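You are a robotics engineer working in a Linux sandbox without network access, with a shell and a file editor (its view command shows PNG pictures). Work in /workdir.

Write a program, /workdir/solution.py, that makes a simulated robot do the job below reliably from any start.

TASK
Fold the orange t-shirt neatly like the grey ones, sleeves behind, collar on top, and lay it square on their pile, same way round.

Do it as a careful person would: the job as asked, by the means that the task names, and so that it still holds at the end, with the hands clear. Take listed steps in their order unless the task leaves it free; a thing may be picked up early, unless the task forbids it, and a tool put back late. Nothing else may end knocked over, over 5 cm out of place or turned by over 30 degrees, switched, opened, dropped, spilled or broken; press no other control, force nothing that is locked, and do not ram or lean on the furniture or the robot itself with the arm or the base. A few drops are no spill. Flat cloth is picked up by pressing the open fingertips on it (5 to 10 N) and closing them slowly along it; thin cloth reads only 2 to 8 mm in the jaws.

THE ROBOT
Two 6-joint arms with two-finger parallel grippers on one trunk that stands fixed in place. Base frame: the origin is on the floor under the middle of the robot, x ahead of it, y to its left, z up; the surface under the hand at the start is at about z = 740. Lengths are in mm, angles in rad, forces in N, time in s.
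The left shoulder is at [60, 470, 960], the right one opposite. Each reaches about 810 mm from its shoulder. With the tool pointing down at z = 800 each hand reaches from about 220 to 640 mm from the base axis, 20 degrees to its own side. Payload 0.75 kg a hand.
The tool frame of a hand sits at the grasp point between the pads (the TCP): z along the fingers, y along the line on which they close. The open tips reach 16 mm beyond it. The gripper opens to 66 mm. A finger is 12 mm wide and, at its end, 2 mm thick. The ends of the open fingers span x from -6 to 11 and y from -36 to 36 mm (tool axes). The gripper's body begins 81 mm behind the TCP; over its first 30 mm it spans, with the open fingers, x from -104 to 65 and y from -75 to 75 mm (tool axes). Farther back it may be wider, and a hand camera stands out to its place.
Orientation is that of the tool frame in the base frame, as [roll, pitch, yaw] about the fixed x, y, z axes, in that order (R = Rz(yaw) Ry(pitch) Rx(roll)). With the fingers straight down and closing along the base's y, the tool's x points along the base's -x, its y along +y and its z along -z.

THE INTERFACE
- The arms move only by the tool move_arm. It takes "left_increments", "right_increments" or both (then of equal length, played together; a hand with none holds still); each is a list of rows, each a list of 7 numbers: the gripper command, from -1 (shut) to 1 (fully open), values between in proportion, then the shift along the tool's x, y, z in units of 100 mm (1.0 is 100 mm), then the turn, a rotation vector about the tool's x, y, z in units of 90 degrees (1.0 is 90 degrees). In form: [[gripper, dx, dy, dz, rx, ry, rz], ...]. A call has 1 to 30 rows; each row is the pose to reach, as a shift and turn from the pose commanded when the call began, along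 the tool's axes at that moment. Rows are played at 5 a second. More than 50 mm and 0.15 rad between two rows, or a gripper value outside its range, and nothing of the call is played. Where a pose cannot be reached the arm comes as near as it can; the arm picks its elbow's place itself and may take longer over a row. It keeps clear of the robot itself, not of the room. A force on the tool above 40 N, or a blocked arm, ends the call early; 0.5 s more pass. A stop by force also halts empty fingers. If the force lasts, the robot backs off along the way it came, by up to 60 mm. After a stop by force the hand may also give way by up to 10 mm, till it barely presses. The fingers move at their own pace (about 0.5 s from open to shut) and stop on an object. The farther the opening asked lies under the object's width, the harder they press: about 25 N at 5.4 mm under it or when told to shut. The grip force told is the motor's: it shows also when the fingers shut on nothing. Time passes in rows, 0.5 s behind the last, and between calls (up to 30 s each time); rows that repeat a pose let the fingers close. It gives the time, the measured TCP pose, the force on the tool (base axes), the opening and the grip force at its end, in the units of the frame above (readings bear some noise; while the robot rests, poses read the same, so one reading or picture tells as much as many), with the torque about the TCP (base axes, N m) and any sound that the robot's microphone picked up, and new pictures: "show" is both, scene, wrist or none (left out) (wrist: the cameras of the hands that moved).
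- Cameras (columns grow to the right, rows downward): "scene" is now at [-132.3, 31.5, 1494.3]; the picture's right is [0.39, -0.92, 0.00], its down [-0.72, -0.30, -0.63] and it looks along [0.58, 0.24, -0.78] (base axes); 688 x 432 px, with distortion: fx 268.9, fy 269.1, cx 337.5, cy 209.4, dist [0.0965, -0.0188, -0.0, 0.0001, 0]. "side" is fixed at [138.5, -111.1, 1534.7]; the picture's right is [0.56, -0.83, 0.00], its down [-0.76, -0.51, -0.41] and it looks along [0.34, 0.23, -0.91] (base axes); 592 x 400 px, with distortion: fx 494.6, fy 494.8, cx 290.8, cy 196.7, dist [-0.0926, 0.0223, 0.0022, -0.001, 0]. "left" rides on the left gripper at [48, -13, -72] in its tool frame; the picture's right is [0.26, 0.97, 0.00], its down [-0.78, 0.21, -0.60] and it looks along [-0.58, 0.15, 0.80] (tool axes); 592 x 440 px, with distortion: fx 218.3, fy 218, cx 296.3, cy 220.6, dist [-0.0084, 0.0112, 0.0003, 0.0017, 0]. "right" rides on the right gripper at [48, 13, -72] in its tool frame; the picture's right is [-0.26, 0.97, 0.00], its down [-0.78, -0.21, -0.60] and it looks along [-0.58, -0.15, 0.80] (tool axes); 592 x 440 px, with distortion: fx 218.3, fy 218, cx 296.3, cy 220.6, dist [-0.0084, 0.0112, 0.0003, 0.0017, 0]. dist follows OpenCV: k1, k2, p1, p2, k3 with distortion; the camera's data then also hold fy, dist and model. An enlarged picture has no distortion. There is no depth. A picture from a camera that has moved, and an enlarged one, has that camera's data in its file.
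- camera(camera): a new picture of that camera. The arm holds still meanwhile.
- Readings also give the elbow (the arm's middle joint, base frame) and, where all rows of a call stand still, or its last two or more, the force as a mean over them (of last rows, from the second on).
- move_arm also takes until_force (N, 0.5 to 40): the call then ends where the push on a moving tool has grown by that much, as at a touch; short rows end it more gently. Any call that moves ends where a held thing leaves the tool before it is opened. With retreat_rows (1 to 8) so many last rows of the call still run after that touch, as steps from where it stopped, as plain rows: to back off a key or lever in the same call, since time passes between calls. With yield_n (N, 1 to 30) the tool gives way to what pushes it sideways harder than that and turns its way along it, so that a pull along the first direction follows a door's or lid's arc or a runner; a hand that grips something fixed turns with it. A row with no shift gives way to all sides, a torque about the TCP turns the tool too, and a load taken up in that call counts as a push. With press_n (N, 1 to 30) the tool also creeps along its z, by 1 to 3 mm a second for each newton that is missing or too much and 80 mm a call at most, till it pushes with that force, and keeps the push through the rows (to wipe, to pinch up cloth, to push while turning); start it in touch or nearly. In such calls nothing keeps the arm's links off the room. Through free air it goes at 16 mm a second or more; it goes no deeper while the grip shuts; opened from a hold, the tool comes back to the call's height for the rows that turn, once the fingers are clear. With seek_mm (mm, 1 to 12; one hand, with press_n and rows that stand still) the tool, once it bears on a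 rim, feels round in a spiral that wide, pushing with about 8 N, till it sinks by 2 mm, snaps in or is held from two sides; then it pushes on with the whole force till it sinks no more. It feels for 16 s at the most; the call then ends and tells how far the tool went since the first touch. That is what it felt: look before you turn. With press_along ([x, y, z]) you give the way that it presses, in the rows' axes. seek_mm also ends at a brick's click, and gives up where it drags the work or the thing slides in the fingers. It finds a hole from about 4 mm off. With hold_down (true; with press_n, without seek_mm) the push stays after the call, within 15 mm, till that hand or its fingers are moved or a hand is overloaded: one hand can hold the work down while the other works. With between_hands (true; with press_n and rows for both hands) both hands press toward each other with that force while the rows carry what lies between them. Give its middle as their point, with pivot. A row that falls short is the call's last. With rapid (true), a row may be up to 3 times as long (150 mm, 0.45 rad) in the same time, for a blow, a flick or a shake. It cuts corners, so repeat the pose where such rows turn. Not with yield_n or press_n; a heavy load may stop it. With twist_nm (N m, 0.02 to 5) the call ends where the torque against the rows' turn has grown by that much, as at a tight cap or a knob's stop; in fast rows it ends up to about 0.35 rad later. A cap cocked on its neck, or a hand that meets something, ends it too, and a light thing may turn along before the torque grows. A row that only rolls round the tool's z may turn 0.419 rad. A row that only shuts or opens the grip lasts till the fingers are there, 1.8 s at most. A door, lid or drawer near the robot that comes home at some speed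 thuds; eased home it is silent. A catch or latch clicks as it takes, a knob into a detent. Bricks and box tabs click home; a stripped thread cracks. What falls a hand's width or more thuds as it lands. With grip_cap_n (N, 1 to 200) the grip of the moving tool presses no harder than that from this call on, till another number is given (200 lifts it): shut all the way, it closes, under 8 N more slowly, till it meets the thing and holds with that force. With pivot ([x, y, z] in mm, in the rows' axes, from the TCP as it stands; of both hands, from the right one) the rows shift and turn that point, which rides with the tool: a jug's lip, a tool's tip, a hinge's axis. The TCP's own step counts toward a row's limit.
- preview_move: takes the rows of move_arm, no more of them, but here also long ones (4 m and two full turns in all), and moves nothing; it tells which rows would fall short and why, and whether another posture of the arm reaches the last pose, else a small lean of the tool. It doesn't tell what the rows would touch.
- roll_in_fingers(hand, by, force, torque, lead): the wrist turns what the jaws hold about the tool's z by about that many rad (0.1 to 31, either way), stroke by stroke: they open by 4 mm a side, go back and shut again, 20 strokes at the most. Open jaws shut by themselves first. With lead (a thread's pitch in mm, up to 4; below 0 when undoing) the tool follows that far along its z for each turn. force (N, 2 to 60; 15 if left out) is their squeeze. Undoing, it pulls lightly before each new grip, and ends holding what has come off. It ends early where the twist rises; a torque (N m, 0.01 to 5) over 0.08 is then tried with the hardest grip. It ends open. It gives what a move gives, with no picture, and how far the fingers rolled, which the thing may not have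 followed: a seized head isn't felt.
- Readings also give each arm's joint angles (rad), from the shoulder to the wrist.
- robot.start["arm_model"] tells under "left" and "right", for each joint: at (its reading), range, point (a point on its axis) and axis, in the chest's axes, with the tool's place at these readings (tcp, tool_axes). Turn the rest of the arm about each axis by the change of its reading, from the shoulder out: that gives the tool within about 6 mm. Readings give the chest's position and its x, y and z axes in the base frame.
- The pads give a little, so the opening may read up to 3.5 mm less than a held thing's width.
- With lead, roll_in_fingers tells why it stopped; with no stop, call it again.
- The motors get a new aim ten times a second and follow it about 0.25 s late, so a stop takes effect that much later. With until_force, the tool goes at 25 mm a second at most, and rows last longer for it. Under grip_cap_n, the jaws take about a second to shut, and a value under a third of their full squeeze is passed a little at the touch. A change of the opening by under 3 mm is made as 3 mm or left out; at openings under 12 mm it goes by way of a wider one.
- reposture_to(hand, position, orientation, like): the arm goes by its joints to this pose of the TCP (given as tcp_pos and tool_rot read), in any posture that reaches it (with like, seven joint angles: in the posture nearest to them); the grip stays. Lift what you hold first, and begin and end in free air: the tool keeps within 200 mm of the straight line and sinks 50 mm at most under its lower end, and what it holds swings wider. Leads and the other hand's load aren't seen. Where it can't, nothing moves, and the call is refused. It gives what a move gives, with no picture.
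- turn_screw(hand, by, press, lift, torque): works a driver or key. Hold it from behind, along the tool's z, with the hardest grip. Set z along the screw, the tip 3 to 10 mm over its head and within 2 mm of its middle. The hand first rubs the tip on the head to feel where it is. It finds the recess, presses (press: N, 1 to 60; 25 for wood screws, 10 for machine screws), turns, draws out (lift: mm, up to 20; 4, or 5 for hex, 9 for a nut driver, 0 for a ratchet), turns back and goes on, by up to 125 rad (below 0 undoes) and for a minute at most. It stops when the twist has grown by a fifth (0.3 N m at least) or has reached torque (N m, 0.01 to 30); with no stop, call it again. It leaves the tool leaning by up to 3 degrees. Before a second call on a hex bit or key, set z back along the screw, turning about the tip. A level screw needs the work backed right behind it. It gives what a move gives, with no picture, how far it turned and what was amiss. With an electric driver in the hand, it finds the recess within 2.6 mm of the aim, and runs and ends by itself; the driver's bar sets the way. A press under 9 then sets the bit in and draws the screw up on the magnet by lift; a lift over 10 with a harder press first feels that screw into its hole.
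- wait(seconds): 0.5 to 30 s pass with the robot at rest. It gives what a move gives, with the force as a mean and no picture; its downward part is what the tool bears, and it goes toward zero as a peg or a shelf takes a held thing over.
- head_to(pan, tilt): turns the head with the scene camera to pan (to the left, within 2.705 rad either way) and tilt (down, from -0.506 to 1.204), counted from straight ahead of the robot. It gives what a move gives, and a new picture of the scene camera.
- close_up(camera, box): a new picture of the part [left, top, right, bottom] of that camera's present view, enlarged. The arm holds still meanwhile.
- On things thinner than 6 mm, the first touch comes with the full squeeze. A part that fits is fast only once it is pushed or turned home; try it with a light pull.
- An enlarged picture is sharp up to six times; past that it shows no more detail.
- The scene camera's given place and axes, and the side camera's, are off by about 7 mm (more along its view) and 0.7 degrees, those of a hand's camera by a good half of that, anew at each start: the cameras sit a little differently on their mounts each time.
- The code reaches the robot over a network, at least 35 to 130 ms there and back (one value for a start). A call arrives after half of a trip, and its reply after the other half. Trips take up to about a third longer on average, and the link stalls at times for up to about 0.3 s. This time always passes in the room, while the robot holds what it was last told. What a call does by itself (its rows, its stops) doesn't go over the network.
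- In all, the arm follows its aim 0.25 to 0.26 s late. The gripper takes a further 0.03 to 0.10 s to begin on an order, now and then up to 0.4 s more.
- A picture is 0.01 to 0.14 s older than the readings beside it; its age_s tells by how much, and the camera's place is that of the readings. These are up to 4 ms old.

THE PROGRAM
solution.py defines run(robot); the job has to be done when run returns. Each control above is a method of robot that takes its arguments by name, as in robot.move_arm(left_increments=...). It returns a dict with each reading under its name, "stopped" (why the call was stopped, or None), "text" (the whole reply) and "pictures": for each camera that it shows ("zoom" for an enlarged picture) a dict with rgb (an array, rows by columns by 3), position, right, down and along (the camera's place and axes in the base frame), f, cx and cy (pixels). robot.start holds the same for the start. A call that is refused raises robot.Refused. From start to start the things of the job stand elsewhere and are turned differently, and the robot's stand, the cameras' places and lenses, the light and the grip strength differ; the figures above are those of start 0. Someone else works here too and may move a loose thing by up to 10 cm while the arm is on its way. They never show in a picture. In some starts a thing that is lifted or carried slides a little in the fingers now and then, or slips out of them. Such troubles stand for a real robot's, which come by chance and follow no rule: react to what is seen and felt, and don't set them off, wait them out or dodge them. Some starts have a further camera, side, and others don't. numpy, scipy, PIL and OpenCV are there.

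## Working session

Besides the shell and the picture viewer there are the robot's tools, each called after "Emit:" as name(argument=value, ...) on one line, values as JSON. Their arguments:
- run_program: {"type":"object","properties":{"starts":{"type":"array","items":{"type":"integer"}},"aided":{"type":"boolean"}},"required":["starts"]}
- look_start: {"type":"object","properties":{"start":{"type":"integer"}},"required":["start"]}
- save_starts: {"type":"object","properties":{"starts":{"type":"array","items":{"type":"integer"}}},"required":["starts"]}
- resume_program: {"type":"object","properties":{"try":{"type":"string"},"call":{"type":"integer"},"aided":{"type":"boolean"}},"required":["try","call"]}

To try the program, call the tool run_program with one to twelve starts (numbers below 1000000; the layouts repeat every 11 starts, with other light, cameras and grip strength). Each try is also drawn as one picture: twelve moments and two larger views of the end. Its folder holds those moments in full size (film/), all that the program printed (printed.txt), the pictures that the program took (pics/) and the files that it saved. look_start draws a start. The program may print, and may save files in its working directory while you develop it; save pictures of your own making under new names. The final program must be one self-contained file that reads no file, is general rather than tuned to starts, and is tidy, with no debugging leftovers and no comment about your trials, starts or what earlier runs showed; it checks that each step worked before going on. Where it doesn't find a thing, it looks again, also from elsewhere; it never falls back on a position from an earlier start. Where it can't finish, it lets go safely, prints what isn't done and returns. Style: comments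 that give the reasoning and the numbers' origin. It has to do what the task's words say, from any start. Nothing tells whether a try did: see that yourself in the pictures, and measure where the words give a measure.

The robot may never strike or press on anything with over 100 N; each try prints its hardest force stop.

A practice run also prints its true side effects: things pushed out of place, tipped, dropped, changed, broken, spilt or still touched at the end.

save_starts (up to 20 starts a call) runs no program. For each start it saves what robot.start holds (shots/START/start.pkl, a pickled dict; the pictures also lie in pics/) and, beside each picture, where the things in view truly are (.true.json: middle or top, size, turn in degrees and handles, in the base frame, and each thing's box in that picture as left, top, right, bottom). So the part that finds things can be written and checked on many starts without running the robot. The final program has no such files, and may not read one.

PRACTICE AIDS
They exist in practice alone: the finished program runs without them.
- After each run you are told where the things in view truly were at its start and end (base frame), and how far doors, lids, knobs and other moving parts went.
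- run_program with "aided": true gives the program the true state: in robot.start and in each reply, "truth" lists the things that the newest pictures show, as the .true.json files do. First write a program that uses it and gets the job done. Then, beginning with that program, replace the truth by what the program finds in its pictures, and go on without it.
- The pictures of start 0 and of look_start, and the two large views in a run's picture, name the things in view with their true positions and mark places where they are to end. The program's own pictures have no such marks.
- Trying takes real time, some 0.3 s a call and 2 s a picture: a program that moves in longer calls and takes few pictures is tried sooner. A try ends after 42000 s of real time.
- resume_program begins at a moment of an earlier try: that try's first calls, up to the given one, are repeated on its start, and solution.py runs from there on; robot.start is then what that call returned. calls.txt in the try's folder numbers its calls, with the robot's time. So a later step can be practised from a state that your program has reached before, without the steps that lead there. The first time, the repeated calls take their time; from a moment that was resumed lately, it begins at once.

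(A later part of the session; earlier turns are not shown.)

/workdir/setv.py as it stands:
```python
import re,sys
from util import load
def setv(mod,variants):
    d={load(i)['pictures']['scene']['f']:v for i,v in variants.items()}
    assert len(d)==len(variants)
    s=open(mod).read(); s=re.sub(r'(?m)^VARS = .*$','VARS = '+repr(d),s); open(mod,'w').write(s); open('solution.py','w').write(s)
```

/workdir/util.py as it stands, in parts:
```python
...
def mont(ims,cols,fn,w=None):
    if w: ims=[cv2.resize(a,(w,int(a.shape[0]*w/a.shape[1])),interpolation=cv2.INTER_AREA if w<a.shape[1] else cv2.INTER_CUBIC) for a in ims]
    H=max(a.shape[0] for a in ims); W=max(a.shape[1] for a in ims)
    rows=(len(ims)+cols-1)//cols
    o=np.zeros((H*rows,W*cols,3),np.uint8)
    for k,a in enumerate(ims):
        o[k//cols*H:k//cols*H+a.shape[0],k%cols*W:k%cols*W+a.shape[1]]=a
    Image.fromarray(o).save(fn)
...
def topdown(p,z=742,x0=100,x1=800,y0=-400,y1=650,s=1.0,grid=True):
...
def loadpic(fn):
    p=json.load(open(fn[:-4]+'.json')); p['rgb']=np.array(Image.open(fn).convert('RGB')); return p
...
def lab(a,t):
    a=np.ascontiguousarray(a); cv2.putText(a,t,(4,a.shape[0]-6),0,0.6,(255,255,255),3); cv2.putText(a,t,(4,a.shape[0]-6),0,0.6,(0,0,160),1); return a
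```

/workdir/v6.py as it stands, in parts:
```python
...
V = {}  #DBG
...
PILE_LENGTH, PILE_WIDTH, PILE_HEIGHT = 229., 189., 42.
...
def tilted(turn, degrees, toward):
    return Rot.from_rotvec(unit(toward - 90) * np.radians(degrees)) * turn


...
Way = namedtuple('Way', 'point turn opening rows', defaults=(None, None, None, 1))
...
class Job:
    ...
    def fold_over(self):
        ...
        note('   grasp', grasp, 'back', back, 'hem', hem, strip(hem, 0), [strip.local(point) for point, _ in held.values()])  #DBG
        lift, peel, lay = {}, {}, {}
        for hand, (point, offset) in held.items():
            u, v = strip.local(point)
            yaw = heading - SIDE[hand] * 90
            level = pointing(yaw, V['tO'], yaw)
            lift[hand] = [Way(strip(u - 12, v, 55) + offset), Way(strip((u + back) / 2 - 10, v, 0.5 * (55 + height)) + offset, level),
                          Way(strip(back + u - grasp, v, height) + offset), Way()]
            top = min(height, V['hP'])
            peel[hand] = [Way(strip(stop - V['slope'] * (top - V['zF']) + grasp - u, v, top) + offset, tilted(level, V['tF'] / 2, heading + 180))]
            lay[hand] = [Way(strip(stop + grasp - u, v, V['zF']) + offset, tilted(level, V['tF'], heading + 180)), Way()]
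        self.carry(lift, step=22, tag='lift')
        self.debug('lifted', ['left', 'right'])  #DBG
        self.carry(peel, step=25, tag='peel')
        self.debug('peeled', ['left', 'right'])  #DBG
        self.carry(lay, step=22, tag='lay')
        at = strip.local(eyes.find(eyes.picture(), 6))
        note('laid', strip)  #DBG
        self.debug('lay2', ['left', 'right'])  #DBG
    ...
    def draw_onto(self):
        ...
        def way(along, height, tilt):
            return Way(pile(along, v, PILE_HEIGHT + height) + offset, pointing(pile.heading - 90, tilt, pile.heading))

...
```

View /tmp/a.png

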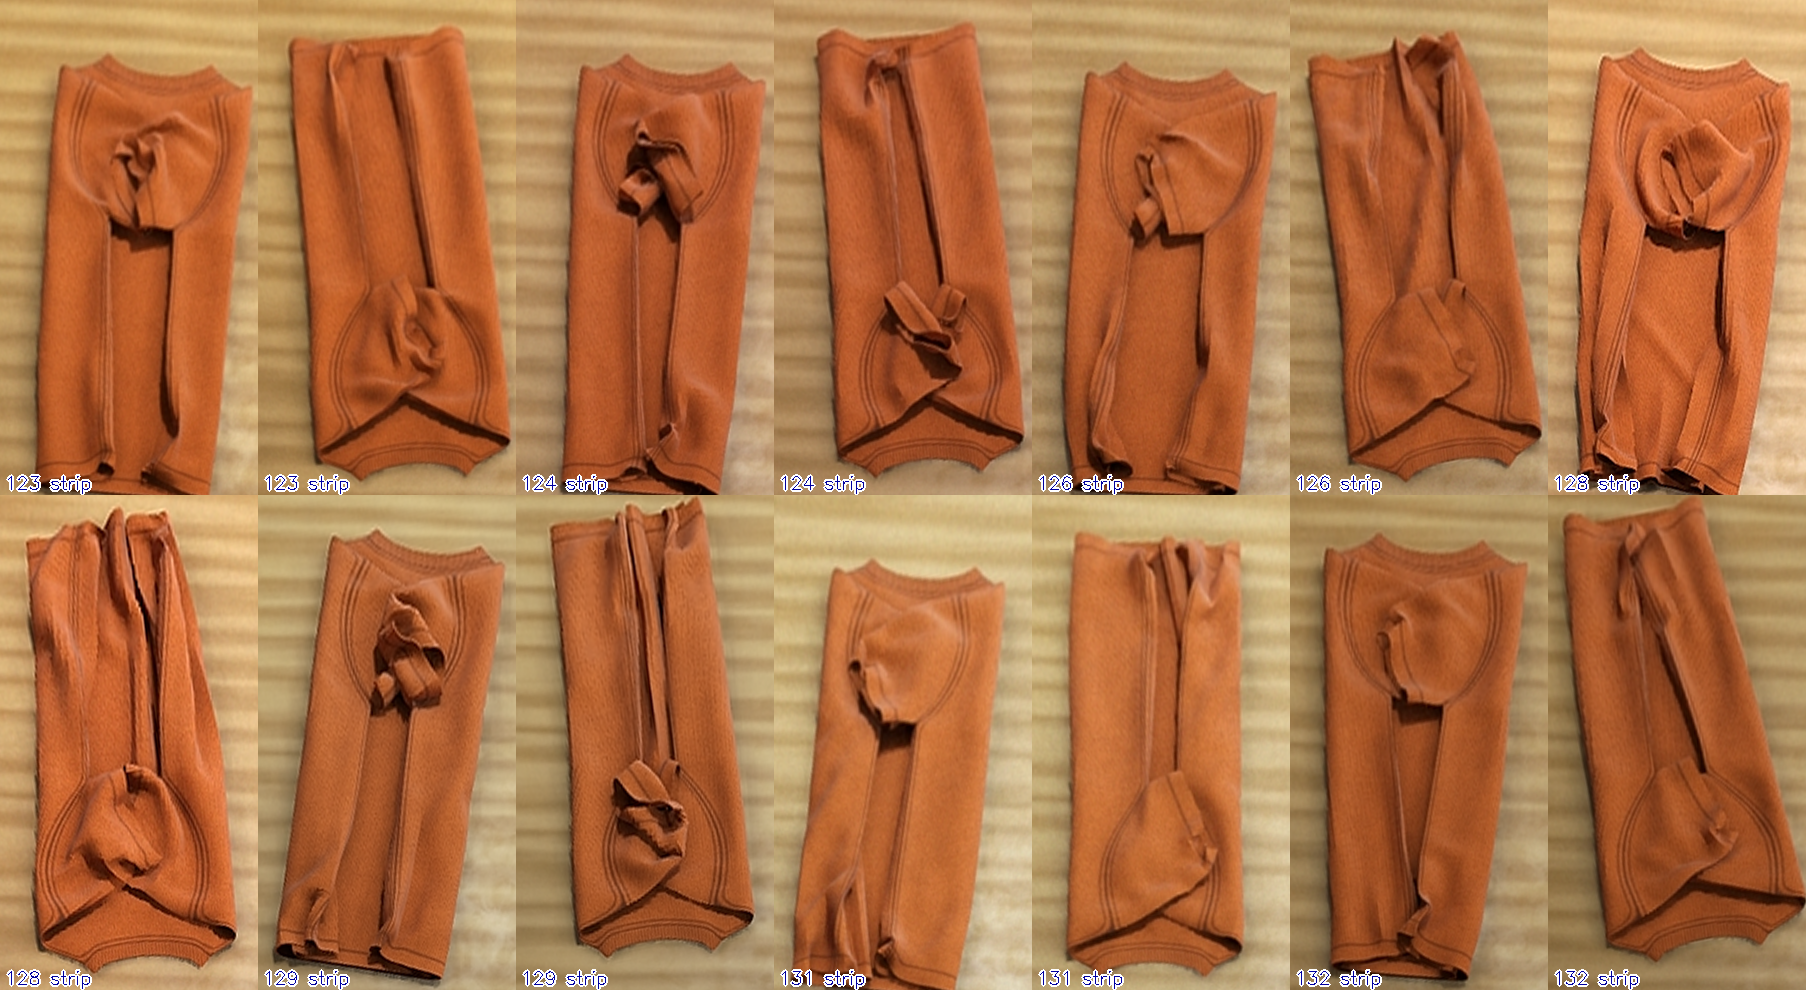

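```bash
cd /workdir && cat > m7.py <<'EOF'
"""m7.py RUN starts|all pat:k:z,.. hx,hy cols out [width]: zooms centred on the frame named in the matching log line (or the last one before it)"""
import sys,re
from util import *
def zooms(d):
    L=sorted(glob.glob(d+'/pics/*_zoom.png')); i=-1; out=[]; c=(450,0)
    for l in open(d+'/log.txt'):
        if l.startswith('ZOOM'): i+=1; continue
        if l.startswith('TRUTH'): continue
        m=re.search(r'F\((-?\d+),(-?\d+),(-?[\d.]+)\)',l)
        if m:
            x,y,h=map(float,m.groups()); k=225 if l.startswith('shirt') else 150 if l.startswith(('axis','laid')) else 0
            c=(x+k*np.cos(np.radians(h)),y+k*np.sin(np.radians(h)))
        if i>=0: out.append((l,L[min(i,len(L)-1)],c))
    return out
if __name__=='__main__':
    run=sys.argv[1]; h=[int(a) for a in sys.argv[4].split(',')]; hx,hy=h[0],h[-1]; cols=int(sys.argv[5]); ims=[]
    s=(int(sys.argv[7]) if len(sys.argv)>7 else 1800)/cols/(2*hy)
    starts=sys.argv[2].split(',') if sys.argv[2]!='all' else sorted([d.split('start')[1] for d in glob.glob(f'runs/{run}_start*')],key=int)
    for r in starts:
        Zs=zooms(f'runs/{run}_start{r}')
        for q in sys.argv[3].split(','):
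            pat,k,z=q.split(':'); F=[(f,c) for l,f,c in Zs if re.match(pat,l)]
            try:
                f,(x,y)=F[int(k)]
                a=topdown(loadpic(f),z=float(z),x0=x-hx,x1=x+hx,y0=y-hy,y1=y+hy,s=s,grid=False)
                a=np.clip(a.astype(float)*215/np.percentile(a,97),0,255).astype(np.uint8)
            except IndexError: a=np.zeros((int(2*hx*s),int(2*hy*s),3),np.uint8)
            ims.append(lab(a,r+' '+pat))
    mont(ims,cols,sys.argv[6])
EOF
rm /tmp/a.png; python3 m7.py 016 all 'placed:-1:800' 155,145 4 /tmp/a.png 1500
```

```text
(no output)
```

View /tmp/a.png

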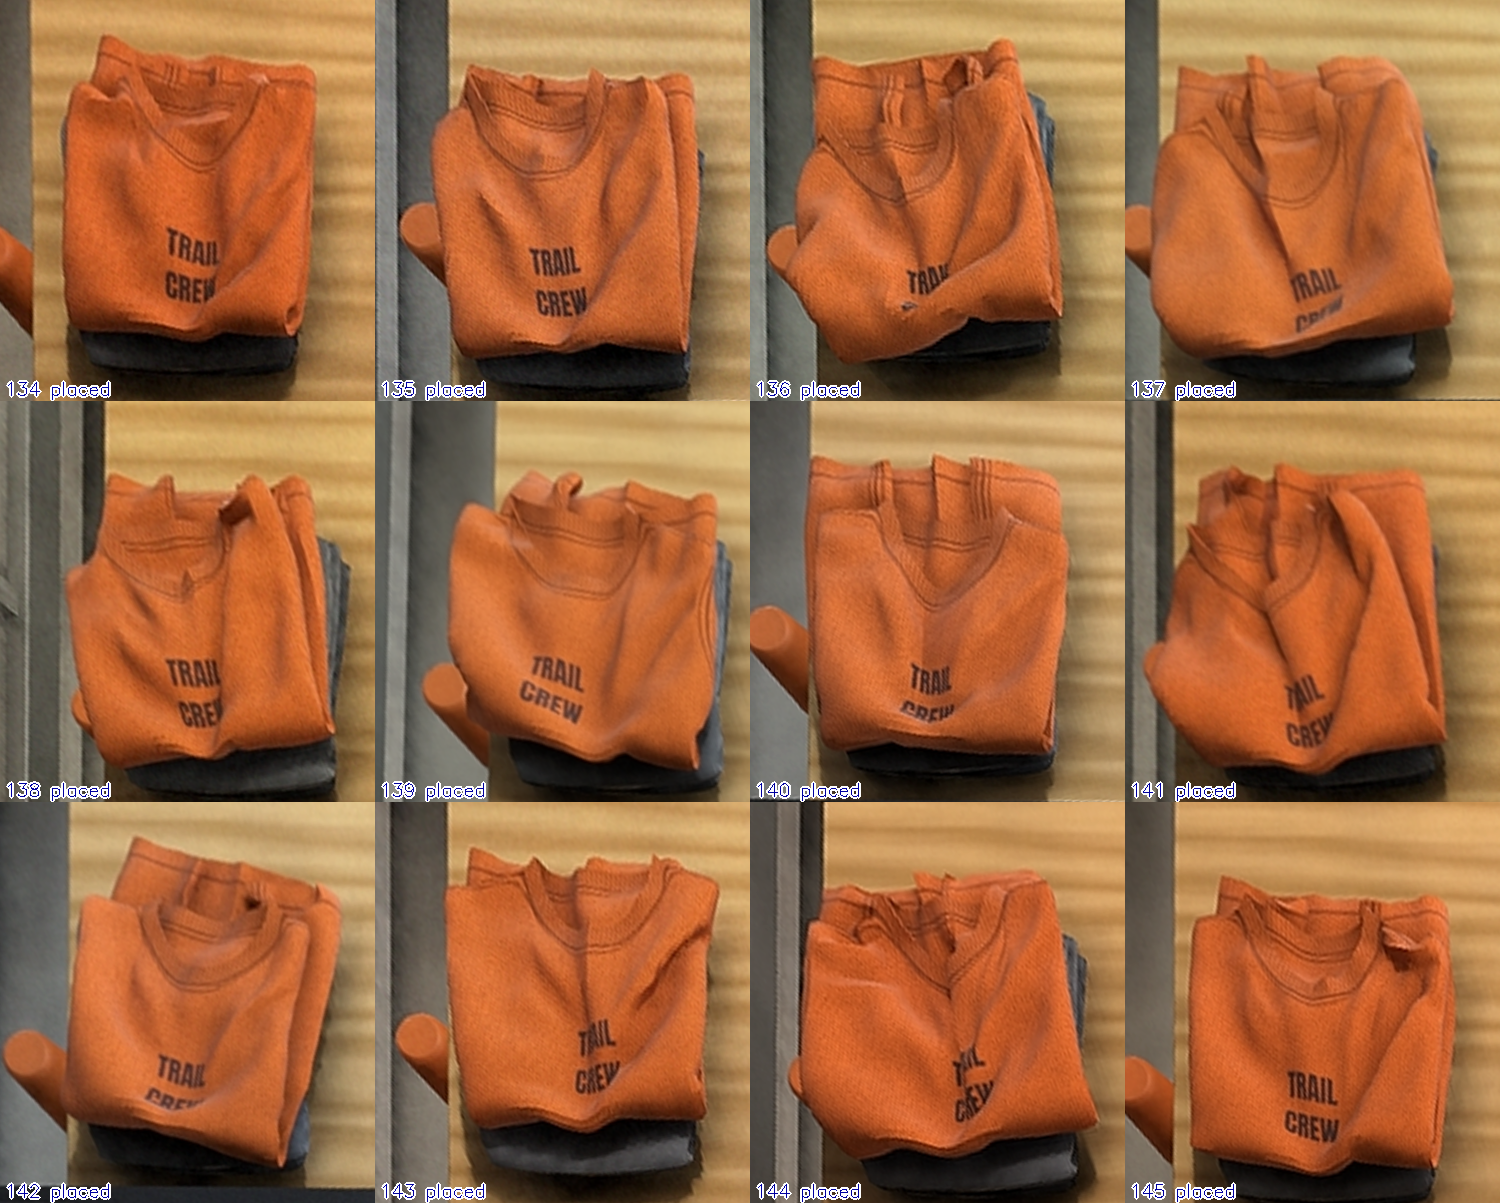

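```bash
cd /workdir && python3 m7.py 016 all 'packet:-1:760,shifted:-1:760' 145,135 6 /tmp/a.png 1800;  python3 m7.py 016 all 'strip:0:748,strip:1:748' 250,120 8 /tmp/b.png 1800
```

```text
(no output)
```

View /tmp/a.png

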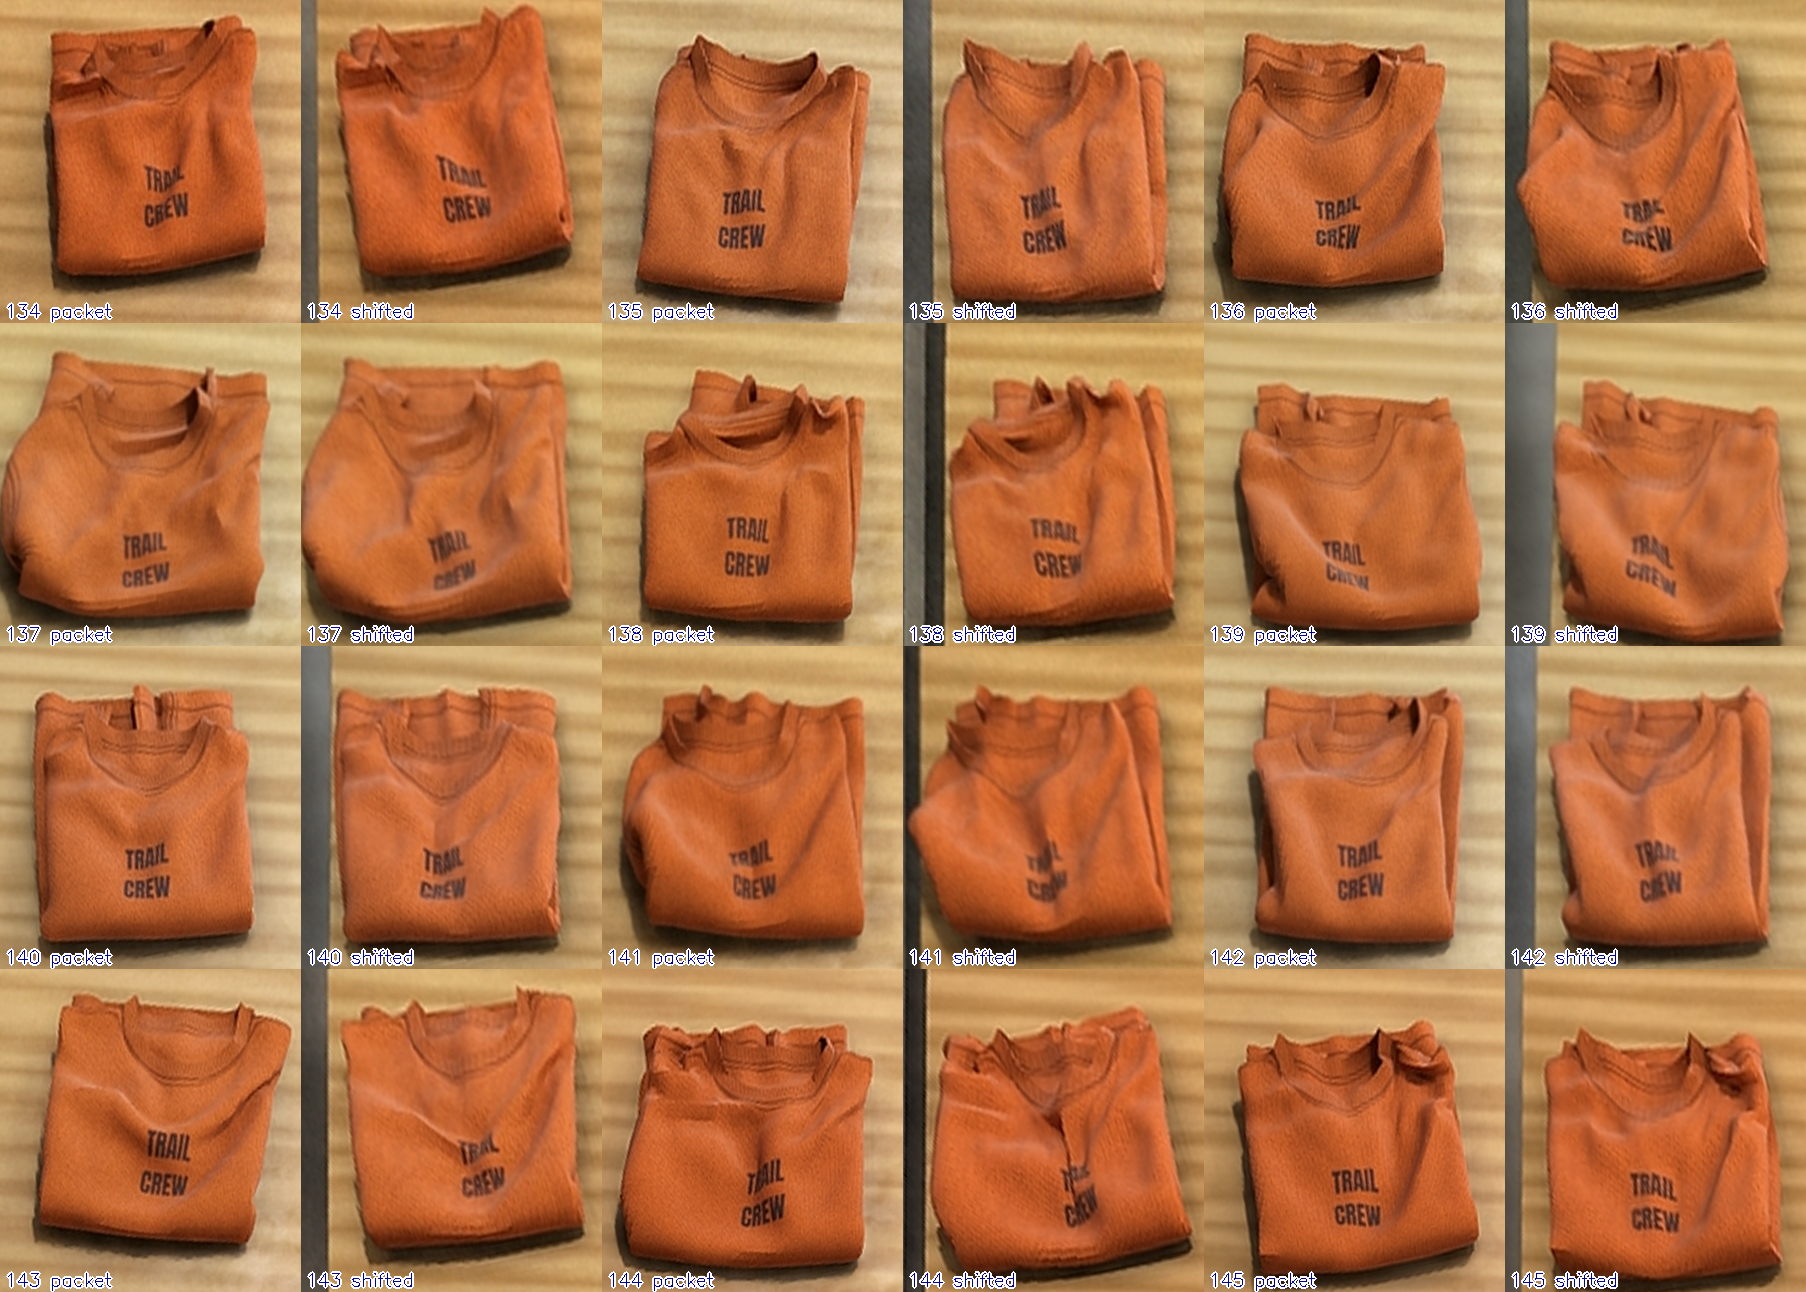

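View /tmp/b.png

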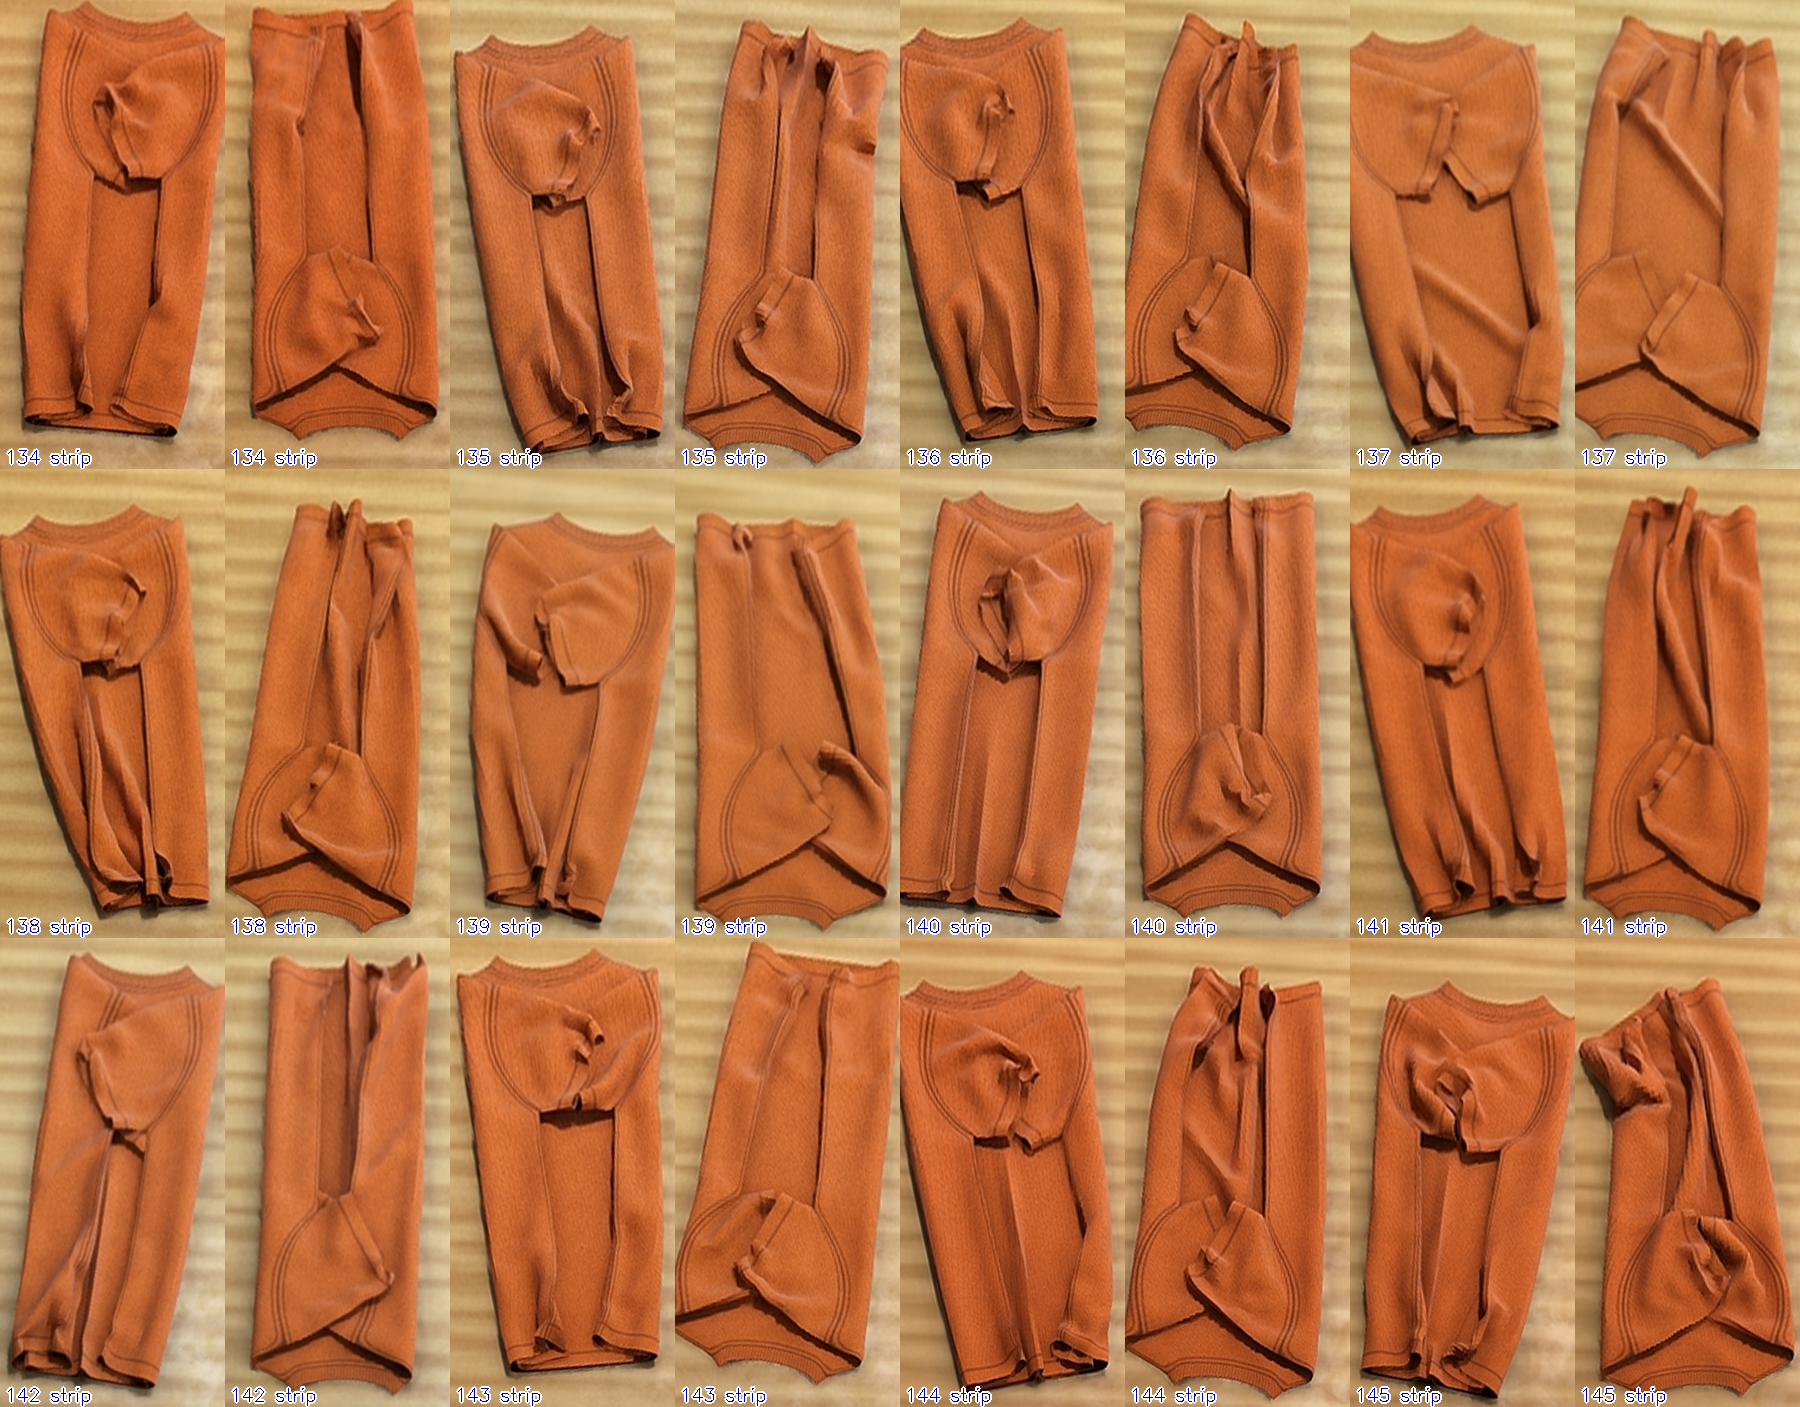

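```bash
cd /workdir && cat > ed.py <<'EOF'
class Ed:
    def __init__(e,f): e.f=f; e.s=open(f).read()
    def rep(e,a,b):
        assert e.s.count(a)==1,(e.s.count(a),a); e.s=e.s.replace(a,b)
    def between(e,a,b,new):
        i=e.s.index(a); j=e.s.index(b,i); e.s=e.s[:i]+new+e.s[j:]
    def defs(e,**k):
        import re
        i=e.s.index('DEF = dict('); j=e.s.index('VARS =',i); d=eval(e.s[i+6:j]); d.update(k)
        e.s=e.s[:i]+'DEF = dict('+', '.join(f'{a}={b!r}' for a,b in d.items())+')\n'+e.s[j:]
    def save(e): open(e.f,'w').write(e.s)
EOF
python3 - <<'EOF'
from ed import Ed
from setv import setv
e=Ed('v6.py')
e.between("            top = min(height, V['hP'])","            lay[hand]","""            top = V['hP']
            peel[hand] = [Way(strip(back + 5, v, V['hD']) + offset), Way(strip(back + 15 + 1.2 * (V['hD'] - top), v, top) + offset)] if V['hD'] else []
            peel[hand] += [Way(strip(stop - V['slope'] * (top - V['zF']) + grasp - u, v, top) + offset, tilted(level, V['tF'] / 2, heading + 180))]
""")
e.rep("return Way(pile(along, v, PILE_HEIGHT + height)","return Way(pile(along, v + V['vY'], PILE_HEIGHT + height)")
e.defs(zA=23,swA=22,EB=94,zB=17,tF=30,zF=30,swF=32,ovF=30,hF=200,hD=110,hP=70,vY=5,short=25)
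e.save()
setv('v6.py',{146:{},147:{},148:{},
149:dict(hP=50,swA=12),
150:dict(hP=50,zA=28,swA=30),
151:dict(hP=95,tA=45,swA=12),
152:dict(hP=95,dS=44,vF=72),
153:dict(hD=0,hP=100,tA=15),
154:dict(hF=170,dS=44,fM=4),
155:dict(hF=230,hD=130,opM=0,zA=28),
156:dict(hP=55,tF=40,swF=20,ovF=36,dY=34),
157:dict(hP=55,tF=15,swF=38,ovF=22,aH=135,xT=495,yT=45)})
EOF
python3 fake6.py v6 146,149,153,155,156
```

```text
146 149 ['   grasp 52.00000000000017 back -39.36092699745327 hem 254.02560474959077 [533.  -30.4 741']
149 150 ['   grasp 52.00000000000014 back -39.36092699745327 hem 254.02560474959077 [533.  -30.4 741']
153 147 ['   grasp 52.000000000000185 back -39.36092699745327 hem 254.02560474959077 [533.  -30.4 74']
155 149 ['   grasp 52.000000000000114 back -39.36092699745327 hem 225.3872690597651 [504.4 -31.9 741']
156 157 ['   grasp 52.000000000000064 back -40.00461727390035 hem 253.3819144731438 [532.3  34.6 741', 'STEEP right 61 [587.1 -29.9 772. ]', 'STEEP right 61 [597.1 -29.  772. ]', 'STEEP right 61 [597.1 -29.  772. ]', 'STEEP right 61 [598.  -48.1 812.9]', 'STEEP right 61 [600.2 -95.8 882.8]', 'STEEP right 61 [597.6 -41.  797.6]', 'STEEP right 61 [597.7 -43.3 802.7]', 'STEEP right 61 [597.8 -45.7 807.8]', 'STEEP right 61 [598.  -48.1 812.9]', 'STEEP right 61 [598.2 -54.1 821.7]', 'STEEP right 61 [598.5 -60.  830.4]', 'STEEP right 61 [598.8 -66.  839.1]', 'STEEP right 61 [599.1 -72.  847.9]', 'STEEP right 57 [599.4 -77.9 856.6]']
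```

Emit:
run_program(starts=[146,147,148,149,150,151,152,153,154,155,156,157], aided=true)

```text
start 146: the program ran to its end; ended at 181 s after 122 calls; force stops 0; side effects: none; picture: runs/017_start146/film.png
truly, at the start (base frame, mm): orange t-shirt middle [428.0, 32.0, 742.0], its own corners (two of the hem, then the upper outer ends) [[190.0, -125.0, 742.0], [204.0, 208.0, 742.0], [554.0, 279.0, 743.0], [532.0, -225.0, 743.0]], the middle of its top edge [631.0, 23.0, 742.0], 100% lying open; folded grey t-shirt middle [332.0, 424.0, 771.0], turned -89.0 degrees; folded grey t-shirt middle [342.0, 427.0, 750.0], turned -92.0 degrees
truly, at the end (base frame, mm): orange t-shirt middle [331.0, 427.0, 793.0], its own corners (two of the hem, then the upper outer ends) [[444.0, 482.0, 801.0], [444.0, 408.0, 791.0], [344.0, 470.0, 787.0], [332.0, 382.0, 796.0]], the middle of its top edge [416.0, 449.0, 787.0], 29% lying open; folded grey t-shirt middle [332.0, 424.0, 771.0], turned -89.0 degrees; folded grey t-shirt middle [342.0, 427.0, 750.0], turned -92.0 degrees

start 147: the program ran to its end; ended at 183 s after 120 calls; force stops 0; side effects: none; picture: runs/017_start147/film.png
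truly, at the start (base frame, mm): orange t-shirt middle [418.0, 38.0, 742.0], its own corners (two of the hem, then the upper outer ends) [[190.0, -133.0, 742.0], [183.0, 200.0, 742.0], [528.0, 293.0, 743.0], [538.0, -212.0, 743.0]], the middle of its top edge [621.0, 42.0, 742.0], 100% lying open; folded grey t-shirt middle [373.0, 429.0, 771.0], turned -87.0 degrees; folded grey t-shirt middle [384.0, 435.0, 750.0], turned -90.0 degrees
truly, at the end (base frame, mm): orange t-shirt middle [360.0, 423.0, 794.0], its own corners (two of the hem, then the upper outer ends) [[457.0, 456.0, 791.0], [463.0, 420.0, 793.0], [376.0, 434.0, 790.0], [384.0, 369.0, 795.0]], the middle of its top edge [456.0, 430.0, 796.0], 27% lying open; folded grey t-shirt middle [373.0, 429.0, 771.0], turned -87.0 degrees; folded grey t-shirt middle [384.0, 435.0, 750.0], turned -90.0 degrees

start 148: the program ran to its end; ended at 176 s after 125 calls; force stops 0; side effects: none; picture: runs/017_start148/film.png
truly, at the start (base frame, mm): orange t-shirt middle [428.0, 31.0, 742.0], its own corners (two of the hem, then the upper outer ends) [[187.0, -121.0, 742.0], [207.0, 211.0, 742.0], [558.0, 275.0, 743.0], [527.0, -228.0, 743.0]], the middle of its top edge [631.0, 18.0, 742.0], 100% lying open; folded grey t-shirt middle [336.0, 409.0, 771.0], turned -91.0 degrees; folded grey t-shirt middle [346.0, 411.0, 750.0], turned -94.0 degrees
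truly, at the end (base frame, mm): orange t-shirt middle [332.0, 408.0, 794.0], its own corners (two of the hem, then the upper outer ends) [[439.0, 453.0, 791.0], [442.0, 384.0, 796.0], [326.0, 430.0, 790.0], [353.0, 376.0, 796.0]], the middle of its top edge [423.0, 408.0, 793.0], 30% lying open; folded grey t-shirt middle [336.0, 409.0, 771.0], turned -91.0 degrees; folded grey t-shirt middle [346.0, 411.0, 750.0], turned -94.0 degrees

start 149: the program ran to its end; ended at 200 s after 118 calls; force stops 0; side effects: none; picture: runs/017_start149/film.png
truly, at the start (base frame, mm): orange t-shirt middle [444.0, 75.0, 742.0], its own corners (two of the hem, then the upper outer ends) [[204.0, -80.0, 742.0], [221.0, 253.0, 742.0], [572.0, 321.0, 743.0], [546.0, -183.0, 743.0]], the middle of its top edge [647.0, 64.0, 742.0], 100% lying open; folded grey t-shirt middle [385.0, 475.0, 771.0], turned -89.0 degrees; folded grey t-shirt middle [395.0, 479.0, 750.0], turned -91.0 degrees
truly, at the end (base frame, mm): orange t-shirt middle [367.0, 488.0, 793.0], its own corners (two of the hem, then the upper outer ends) [[471.0, 513.0, 790.0], [473.0, 485.0, 790.0], [348.0, 529.0, 795.0], [391.0, 453.0, 794.0]], the middle of its top edge [459.0, 522.0, 795.0], 28% lying open; folded grey t-shirt middle [385.0, 475.0, 771.0], turned -89.0 degrees; folded grey t-shirt middle [395.0, 479.0, 750.0], turned -91.0 degrees

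start 150: the program ran to its end; ended at 252 s after 158 calls; force stops 0; side effects: none; picture: runs/017_start150/film.png
truly, at the start (base frame, mm): orange t-shirt middle [418.0, -24.0, 742.0], its own corners (two of the hem, then the upper outer ends) [[184.0, -187.0, 742.0], [189.0, 146.0, 742.0], [537.0, 226.0, 743.0], [529.0, -278.0, 743.0]], the middle of its top edge [621.0, -27.0, 742.0], 100% lying open; folded grey t-shirt middle [342.0, 379.0, 771.0], turned -87.0 degrees; folded grey t-shirt middle [353.0, 384.0, 750.0], turned -90.0 degrees
truly, at the end (base frame, mm): orange t-shirt middle [332.0, 394.0, 792.0], its own corners (two of the hem, then the upper outer ends) [[465.0, 438.0, 781.0], [458.0, 362.0, 797.0], [321.0, 424.0, 796.0], [307.0, 371.0, 786.0]], the middle of its top edge [410.0, 406.0, 787.0], 30% lying open; folded grey t-shirt middle [342.0, 379.0, 771.0], turned -87.0 degrees; folded grey t-shirt middle [353.0, 384.0, 750.0], turned -90.0 degrees

start 151: the program ran to its end; ended at 195 s after 130 calls; force stops 0; side effects: none; picture: runs/017_start151/film.png
truly, at the start (base frame, mm): orange t-shirt middle [455.0, -37.0, 742.0], its own corners (two of the hem, then the upper outer ends) [[222.0, -202.0, 742.0], [225.0, 131.0, 742.0], [572.0, 214.0, 743.0], [568.0, -290.0, 743.0]], the middle of its top edge [658.0, -38.0, 742.0], 100% lying open; folded grey t-shirt middle [345.0, 372.0, 771.0], turned -86.0 degrees; folded grey t-shirt middle [357.0, 378.0, 750.0], turned -89.0 degrees
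truly, at the end (base frame, mm): orange t-shirt middle [338.0, 367.0, 793.0], its own corners (two of the hem, then the upper outer ends) [[456.0, 406.0, 790.0], [466.0, 342.0, 795.0], [347.0, 402.0, 794.0], [336.0, 328.0, 791.0]], the middle of its top edge [424.0, 360.0, 789.0], 29% lying open; folded grey t-shirt middle [345.0, 372.0, 771.0], turned -86.0 degrees; folded grey t-shirt middle [357.0, 378.0, 750.0], turned -89.0 degrees

start 152: the program ran to its end; ended at 175 s after 123 calls; force stops 0; side effects: none; picture: runs/017_start152/film.png
truly, at the start (base frame, mm): orange t-shirt middle [486.0, 80.0, 742.0], its own corners (two of the hem, then the upper outer ends) [[262.0, -96.0, 742.0], [248.0, 236.0, 742.0], [590.0, 337.0, 743.0], [612.0, -167.0, 743.0]], the middle of its top edge [689.0, 89.0, 742.0], 100% lying open; folded grey t-shirt middle [361.0, 460.0, 771.0], turned -86.0 degrees; folded grey t-shirt middle [374.0, 466.0, 750.0], turned -89.0 degrees
truly, at the end (base frame, mm): orange t-shirt middle [355.0, 457.0, 794.0], its own corners (two of the hem, then the upper outer ends) [[478.0, 492.0, 802.0], [470.0, 442.0, 792.0], [326.0, 445.0, 789.0], [348.0, 410.0, 795.0]], the middle of its top edge [443.0, 453.0, 789.0], 27% lying open; folded grey t-shirt middle [361.0, 460.0, 771.0], turned -86.0 degrees; folded grey t-shirt middle [374.0, 466.0, 750.0], turned -89.0 degrees

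start 153: the program ran to its end; ended at 179 s after 122 calls; force stops 0; side effects: none; picture: runs/017_start153/film.png
truly, at the start (base frame, mm): orange t-shirt middle [440.0, -12.0, 742.0], its own corners (two of the hem, then the upper outer ends) [[205.0, -174.0, 742.0], [212.0, 159.0, 742.0], [560.0, 238.0, 743.0], [550.0, -267.0, 743.0]], the middle of its top edge [643.0, -16.0, 742.0], 100% lying open; folded grey t-shirt middle [335.0, 375.0, 771.0], turned -89.0 degrees; folded grey t-shirt middle [345.0, 379.0, 750.0], turned -91.0 degrees
truly, at the end (base frame, mm): orange t-shirt middle [329.0, 375.0, 795.0], its own corners (two of the hem, then the upper outer ends) [[445.0, 366.0, 796.0], [421.0, 316.0, 807.0], [337.0, 392.0, 797.0], [317.0, 467.0, 780.0]], the middle of its top edge [419.0, 377.0, 795.0], 27% lying open; folded grey t-shirt middle [335.0, 375.0, 771.0], turned -89.0 degrees; folded grey t-shirt middle [345.0, 379.0, 750.0], turned -91.0 degrees

start 154: the program ran to its end; ended at 192 s after 123 calls; force stops 0; side effects: none; picture: runs/017_start154/film.png
truly, at the start (base frame, mm): orange t-shirt middle [443.0, 36.0, 742.0], its own corners (two of the hem, then the upper outer ends) [[205.0, -121.0, 742.0], [218.0, 211.0, 742.0], [568.0, 283.0, 743.0], [548.0, -221.0, 743.0]], the middle of its top edge [646.0, 28.0, 742.0], 100% lying open; folded grey t-shirt middle [369.0, 414.0, 771.0], turned -87.0 degrees; folded grey t-shirt middle [380.0, 419.0, 750.0], turned -90.0 degrees
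truly, at the end (base frame, mm): orange t-shirt middle [364.0, 409.0, 794.0], its own corners (two of the hem, then the upper outer ends) [[470.0, 474.0, 792.0], [470.0, 394.0, 792.0], [369.0, 425.0, 786.0], [383.0, 379.0, 797.0]], the middle of its top edge [458.0, 405.0, 790.0], 29% lying open; folded grey t-shirt middle [369.0, 414.0, 771.0], turned -87.0 degrees; folded grey t-shirt middle [380.0, 419.0, 750.0], turned -90.0 degrees

start 155: the program ran to its end; ended at 31 s after 24 calls; force stops 0; side effects: none; picture: runs/017_start155/film.png
truly, at the start (base frame, mm): orange t-shirt middle [436.0, 63.0, 742.0], its own corners (two of the hem, then the upper outer ends) [[223.0, -126.0, 742.0], [189.0, 205.0, 742.0], [525.0, 325.0, 743.0], [576.0, -177.0, 743.0]], the middle of its top edge [638.0, 83.0, 742.0], 100% lying open; folded grey t-shirt middle [364.0, 461.0, 771.0], turned -87.0 degrees; folded grey t-shirt middle [375.0, 467.0, 750.0], turned -90.0 degrees
truly, at the end (base frame, mm): orange t-shirt middle [436.0, 63.0, 742.0], its own corners (two of the hem, then the upper outer ends) [[223.0, -126.0, 742.0], [189.0, 205.0, 742.0], [525.0, 325.0, 743.0], [576.0, -177.0, 743.0]], the middle of its top edge [638.0, 83.0, 742.0], 100% lying open; folded grey t-shirt middle [364.0, 461.0, 771.0], turned -87.0 degrees; folded grey t-shirt middle [375.0, 467.0, 750.0], turned -90.0 degrees
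While trying to slide the shirt within reach: something was moved while the hands were on their way.
While trying to slide the shirt within reach: something was moved while the hands were on their way.
While trying to slide the shirt within reach: something was moved while the hands were on their way.
Not done: could not slide the shirt within reach

start 156: the program ran to its end; ended at 199 s after 132 calls; force stops 0; side effects: none; picture: runs/017_start156/film.png
truly, at the start (base frame, mm): orange t-shirt middle [445.0, -40.0, 742.0], its own corners (two of the hem, then the upper outer ends) [[223.0, -219.0, 742.0], [205.0, 114.0, 742.0], [546.0, 219.0, 743.0], [574.0, -285.0, 743.0]], the middle of its top edge [648.0, -28.0, 742.0], 100% lying open; folded grey t-shirt middle [362.0, 358.0, 771.0], turned -88.0 degrees; folded grey t-shirt middle [373.0, 363.0, 750.0], turned -90.0 degrees
truly, at the end (base frame, mm): orange t-shirt middle [355.0, 347.0, 794.0], its own corners (two of the hem, then the upper outer ends) [[469.0, 372.0, 794.0], [473.0, 330.0, 792.0], [382.0, 391.0, 803.0], [321.0, 333.0, 791.0]], the middle of its top edge [437.0, 346.0, 788.0], 27% lying open; folded grey t-shirt middle [362.0, 358.0, 771.0], turned -88.0 degrees; folded grey t-shirt middle [373.0, 363.0, 750.0], turned -90.0 degrees

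start 157: the program ran to its end; ended at 199 s after 122 calls; force stops 0; side effects: none; picture: runs/017_start157/film.png
truly, at the start (base frame, mm): orange t-shirt middle [428.0, 32.0, 742.0], its own corners (two of the hem, then the upper outer ends) [[190.0, -124.0, 742.0], [204.0, 208.0, 742.0], [554.0, 279.0, 743.0], [532.0, -225.0, 743.0]], the middle of its top edge [631.0, 23.0, 742.0], 100% lying open; folded grey t-shirt middle [332.0, 424.0, 771.0], turned -89.0 degrees; folded grey t-shirt middle [342.0, 427.0, 750.0], turned -92.0 degrees
truly, at the end (base frame, mm): orange t-shirt middle [331.0, 427.0, 794.0], its own corners (two of the hem, then the upper outer ends) [[445.0, 488.0, 797.0], [434.0, 400.0, 803.0], [340.0, 456.0, 794.0], [347.0, 387.0, 795.0]], the middle of its top edge [416.0, 438.0, 787.0], 28% lying open; folded grey t-shirt middle [332.0, 424.0, 771.0], turned -89.0 degrees; folded grey t-shirt middle [342.0, 427.0, 750.0], turned -92.0 degrees
```

```bash
cd /workdir; python3 m7.py 017 146,147,148,149,150,151,152,153,154,156,157 'packet:-1:760,placed:-1:800' 145,135 6 /tmp/a.png 1800;  python3 m7.py 017 146,147,148,149,150,151,152,153,154,156,157 'strip:0:748,strip:-1:748' 250,120 8 /tmp/b.png 1800;  for s in $(seq 146 157); do echo "=== $s $(head -1 runs/017_start$s/log.txt)"; grep -E "^(axis|   edge|placed|MISSED|CUT|INTERR|GIVEUP)" runs/017_start$s/log.txt | cut -c1-110 | awk '!/^CUT/ || !c++'; done; grep changed runs/017_start155/log.txt
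```

```text
=== 146 {}
axis F(274,-9,-5.4) 187 169
   edge 260.2684918968879 tips [210.4   5.1] stop 211.96860251324756 rest [ 26.9 -10.9   0. ]
placed F(339,433,3.8) 219x200 [17.   7.1] 2.93350356194528
=== 147 {}
axis F(294,-13,-5.6) 189 152
   edge 241.09217100445272 tips [193.   0.] stop 194.0570078008605 rest [26.8 -1.8  0. ]
placed F(376,424,-3.5) 228x190 [2.8 1.8] -5.392925639014525
=== 148 {}
axis F(284,-2,-5.2) 196 192
   edge 260.27071786049476 tips [205.8   0.4] stop 203.7095599604667 rest [33.5  0.6  0. ]
placed F(342,411,-0.1) 218x189 [11.6  1. ] 0.8595994405083078
=== 149 {'hP': 50, 'swA': 12}
axis F(280,-12,-4.9) 182 166
   edge 265.36284536702254 tips [211.4   6.4] stop 207.87390378089157 rest [31.9 -8.7  0. ]
CUT None ['left hand out of reach, approached as far as the arm can: row 6 (row 6: joint 2 at its end (1 is at
placed F(370,487,6.2) 229x190 [-6.6 11.8] 5.663250322543099
=== 150 {'hP': 50, 'zA': 28, 'swA': 30}
MISSED ['left']
MISSED ['left']
axis F(274,33,2.4) 189 172
   edge 291.78466496047537 tips [210.9   8.5] stop 215.89615725069478 rest [ 60.8 -10.9   0. ]
CUT None ['right hand out of reach, approached as far as the arm can: row 3 (row 3: joint 2 at its end (1 is a
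placed F(356,396,-12.6) 257x187 [12.8 15.7] -14.284692911976563
=== 151 {'hP': 95, 'tA': 45, 'swA': 12}
axis F(274,24,2.2) 187 174
   edge 273.74550763446507 tips [210.6   3.1] stop 214.62387825792558 rest [42.1  2.5  0. ]
CUT None ['right hand out of reach, approached as far as the arm can: row 5 (row 5: joint 2 at its end (1 is a
placed F(354,370,-8.2) 238x199 [14.3  1. ] -11.447296885120018
=== 152 {'hP': 95, 'dS': 44, 'vF': 72}
axis F(274,-20,-2.8) 176 163
   edge 262.8110976717503 tips [192.4   7.5] stop 200.29120708590915 rest [42.7 -6.9  0. ]
placed F(369,461,-5.6) 230x181 [18.4 -0.8] -9.375800226151222
=== 153 {'hD': 0, 'hP': 100, 'tA': 15}
axis F(291,41,-1.0) 184 168
   edge 245.58752163465383 tips [187.7  -0.9] stop 190.64695886346692 rest [33.6 -4.5  0. ]
placed F(344,378,-8.9) 230x201 [12.2  4. ] -10.592200091626438
=== 154 {'hF': 170, 'dS': 44, 'fM': 4}
axis F(290,-7,-9.1) 195 189
   edge 256.23948393537376 tips [208.6   8.8] stop 204.06176268184606 rest [ 15.6 -11.8   0. ]
placed F(373,415,-1.1) 226x196 [12.   2.9] -3.6602203247632126
=== 155 {'hF': 230, 'hD': 130, 'opM': 0, 'zA': 28}
INTERRUPTED slide the shirt within reach something was moved while the hands were on their way
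INTERRUPTED slide the shirt within reach something was moved while the hands were on their way
INTERRUPTED slide the shirt within reach something was moved while the hands were on their way
GIVEUP could not slide the shirt within reach
=== 156 {'hP': 55, 'tF': 40, 'swF': 20, 'ovF': 36, 'dY': 34}
axis F(285,27,1.7) 181 172
   edge 272.84591448222886 tips [207.6  -0.6] stop 207.82064974354975 rest [49.4  4.5  0. ]
CUT None ['right hand out of reach, approached as far as the arm can: row 3 (row 3: joint 2 at its end (1 is a
placed F(366,346,-1.8) 232x179 [10.6 -9. ] -4.645985789918668
=== 157 {'hP': 55, 'tF': 15, 'swF': 38, 'ovF': 22, 'aH': 135, 'xT': 495, 'yT': 45}
axis F(287,-27,-5.2) 188 158
   edge 238.33175959744645 tips [170.6   0.9] stop 178.440958325775 rest [31.8 -3.6  0. ]
placed F(344,435,0.7) 227x199 [13.5  8.4] 0.25475926084312034
   changed 1239
   changed 1244
   changed 1271
```

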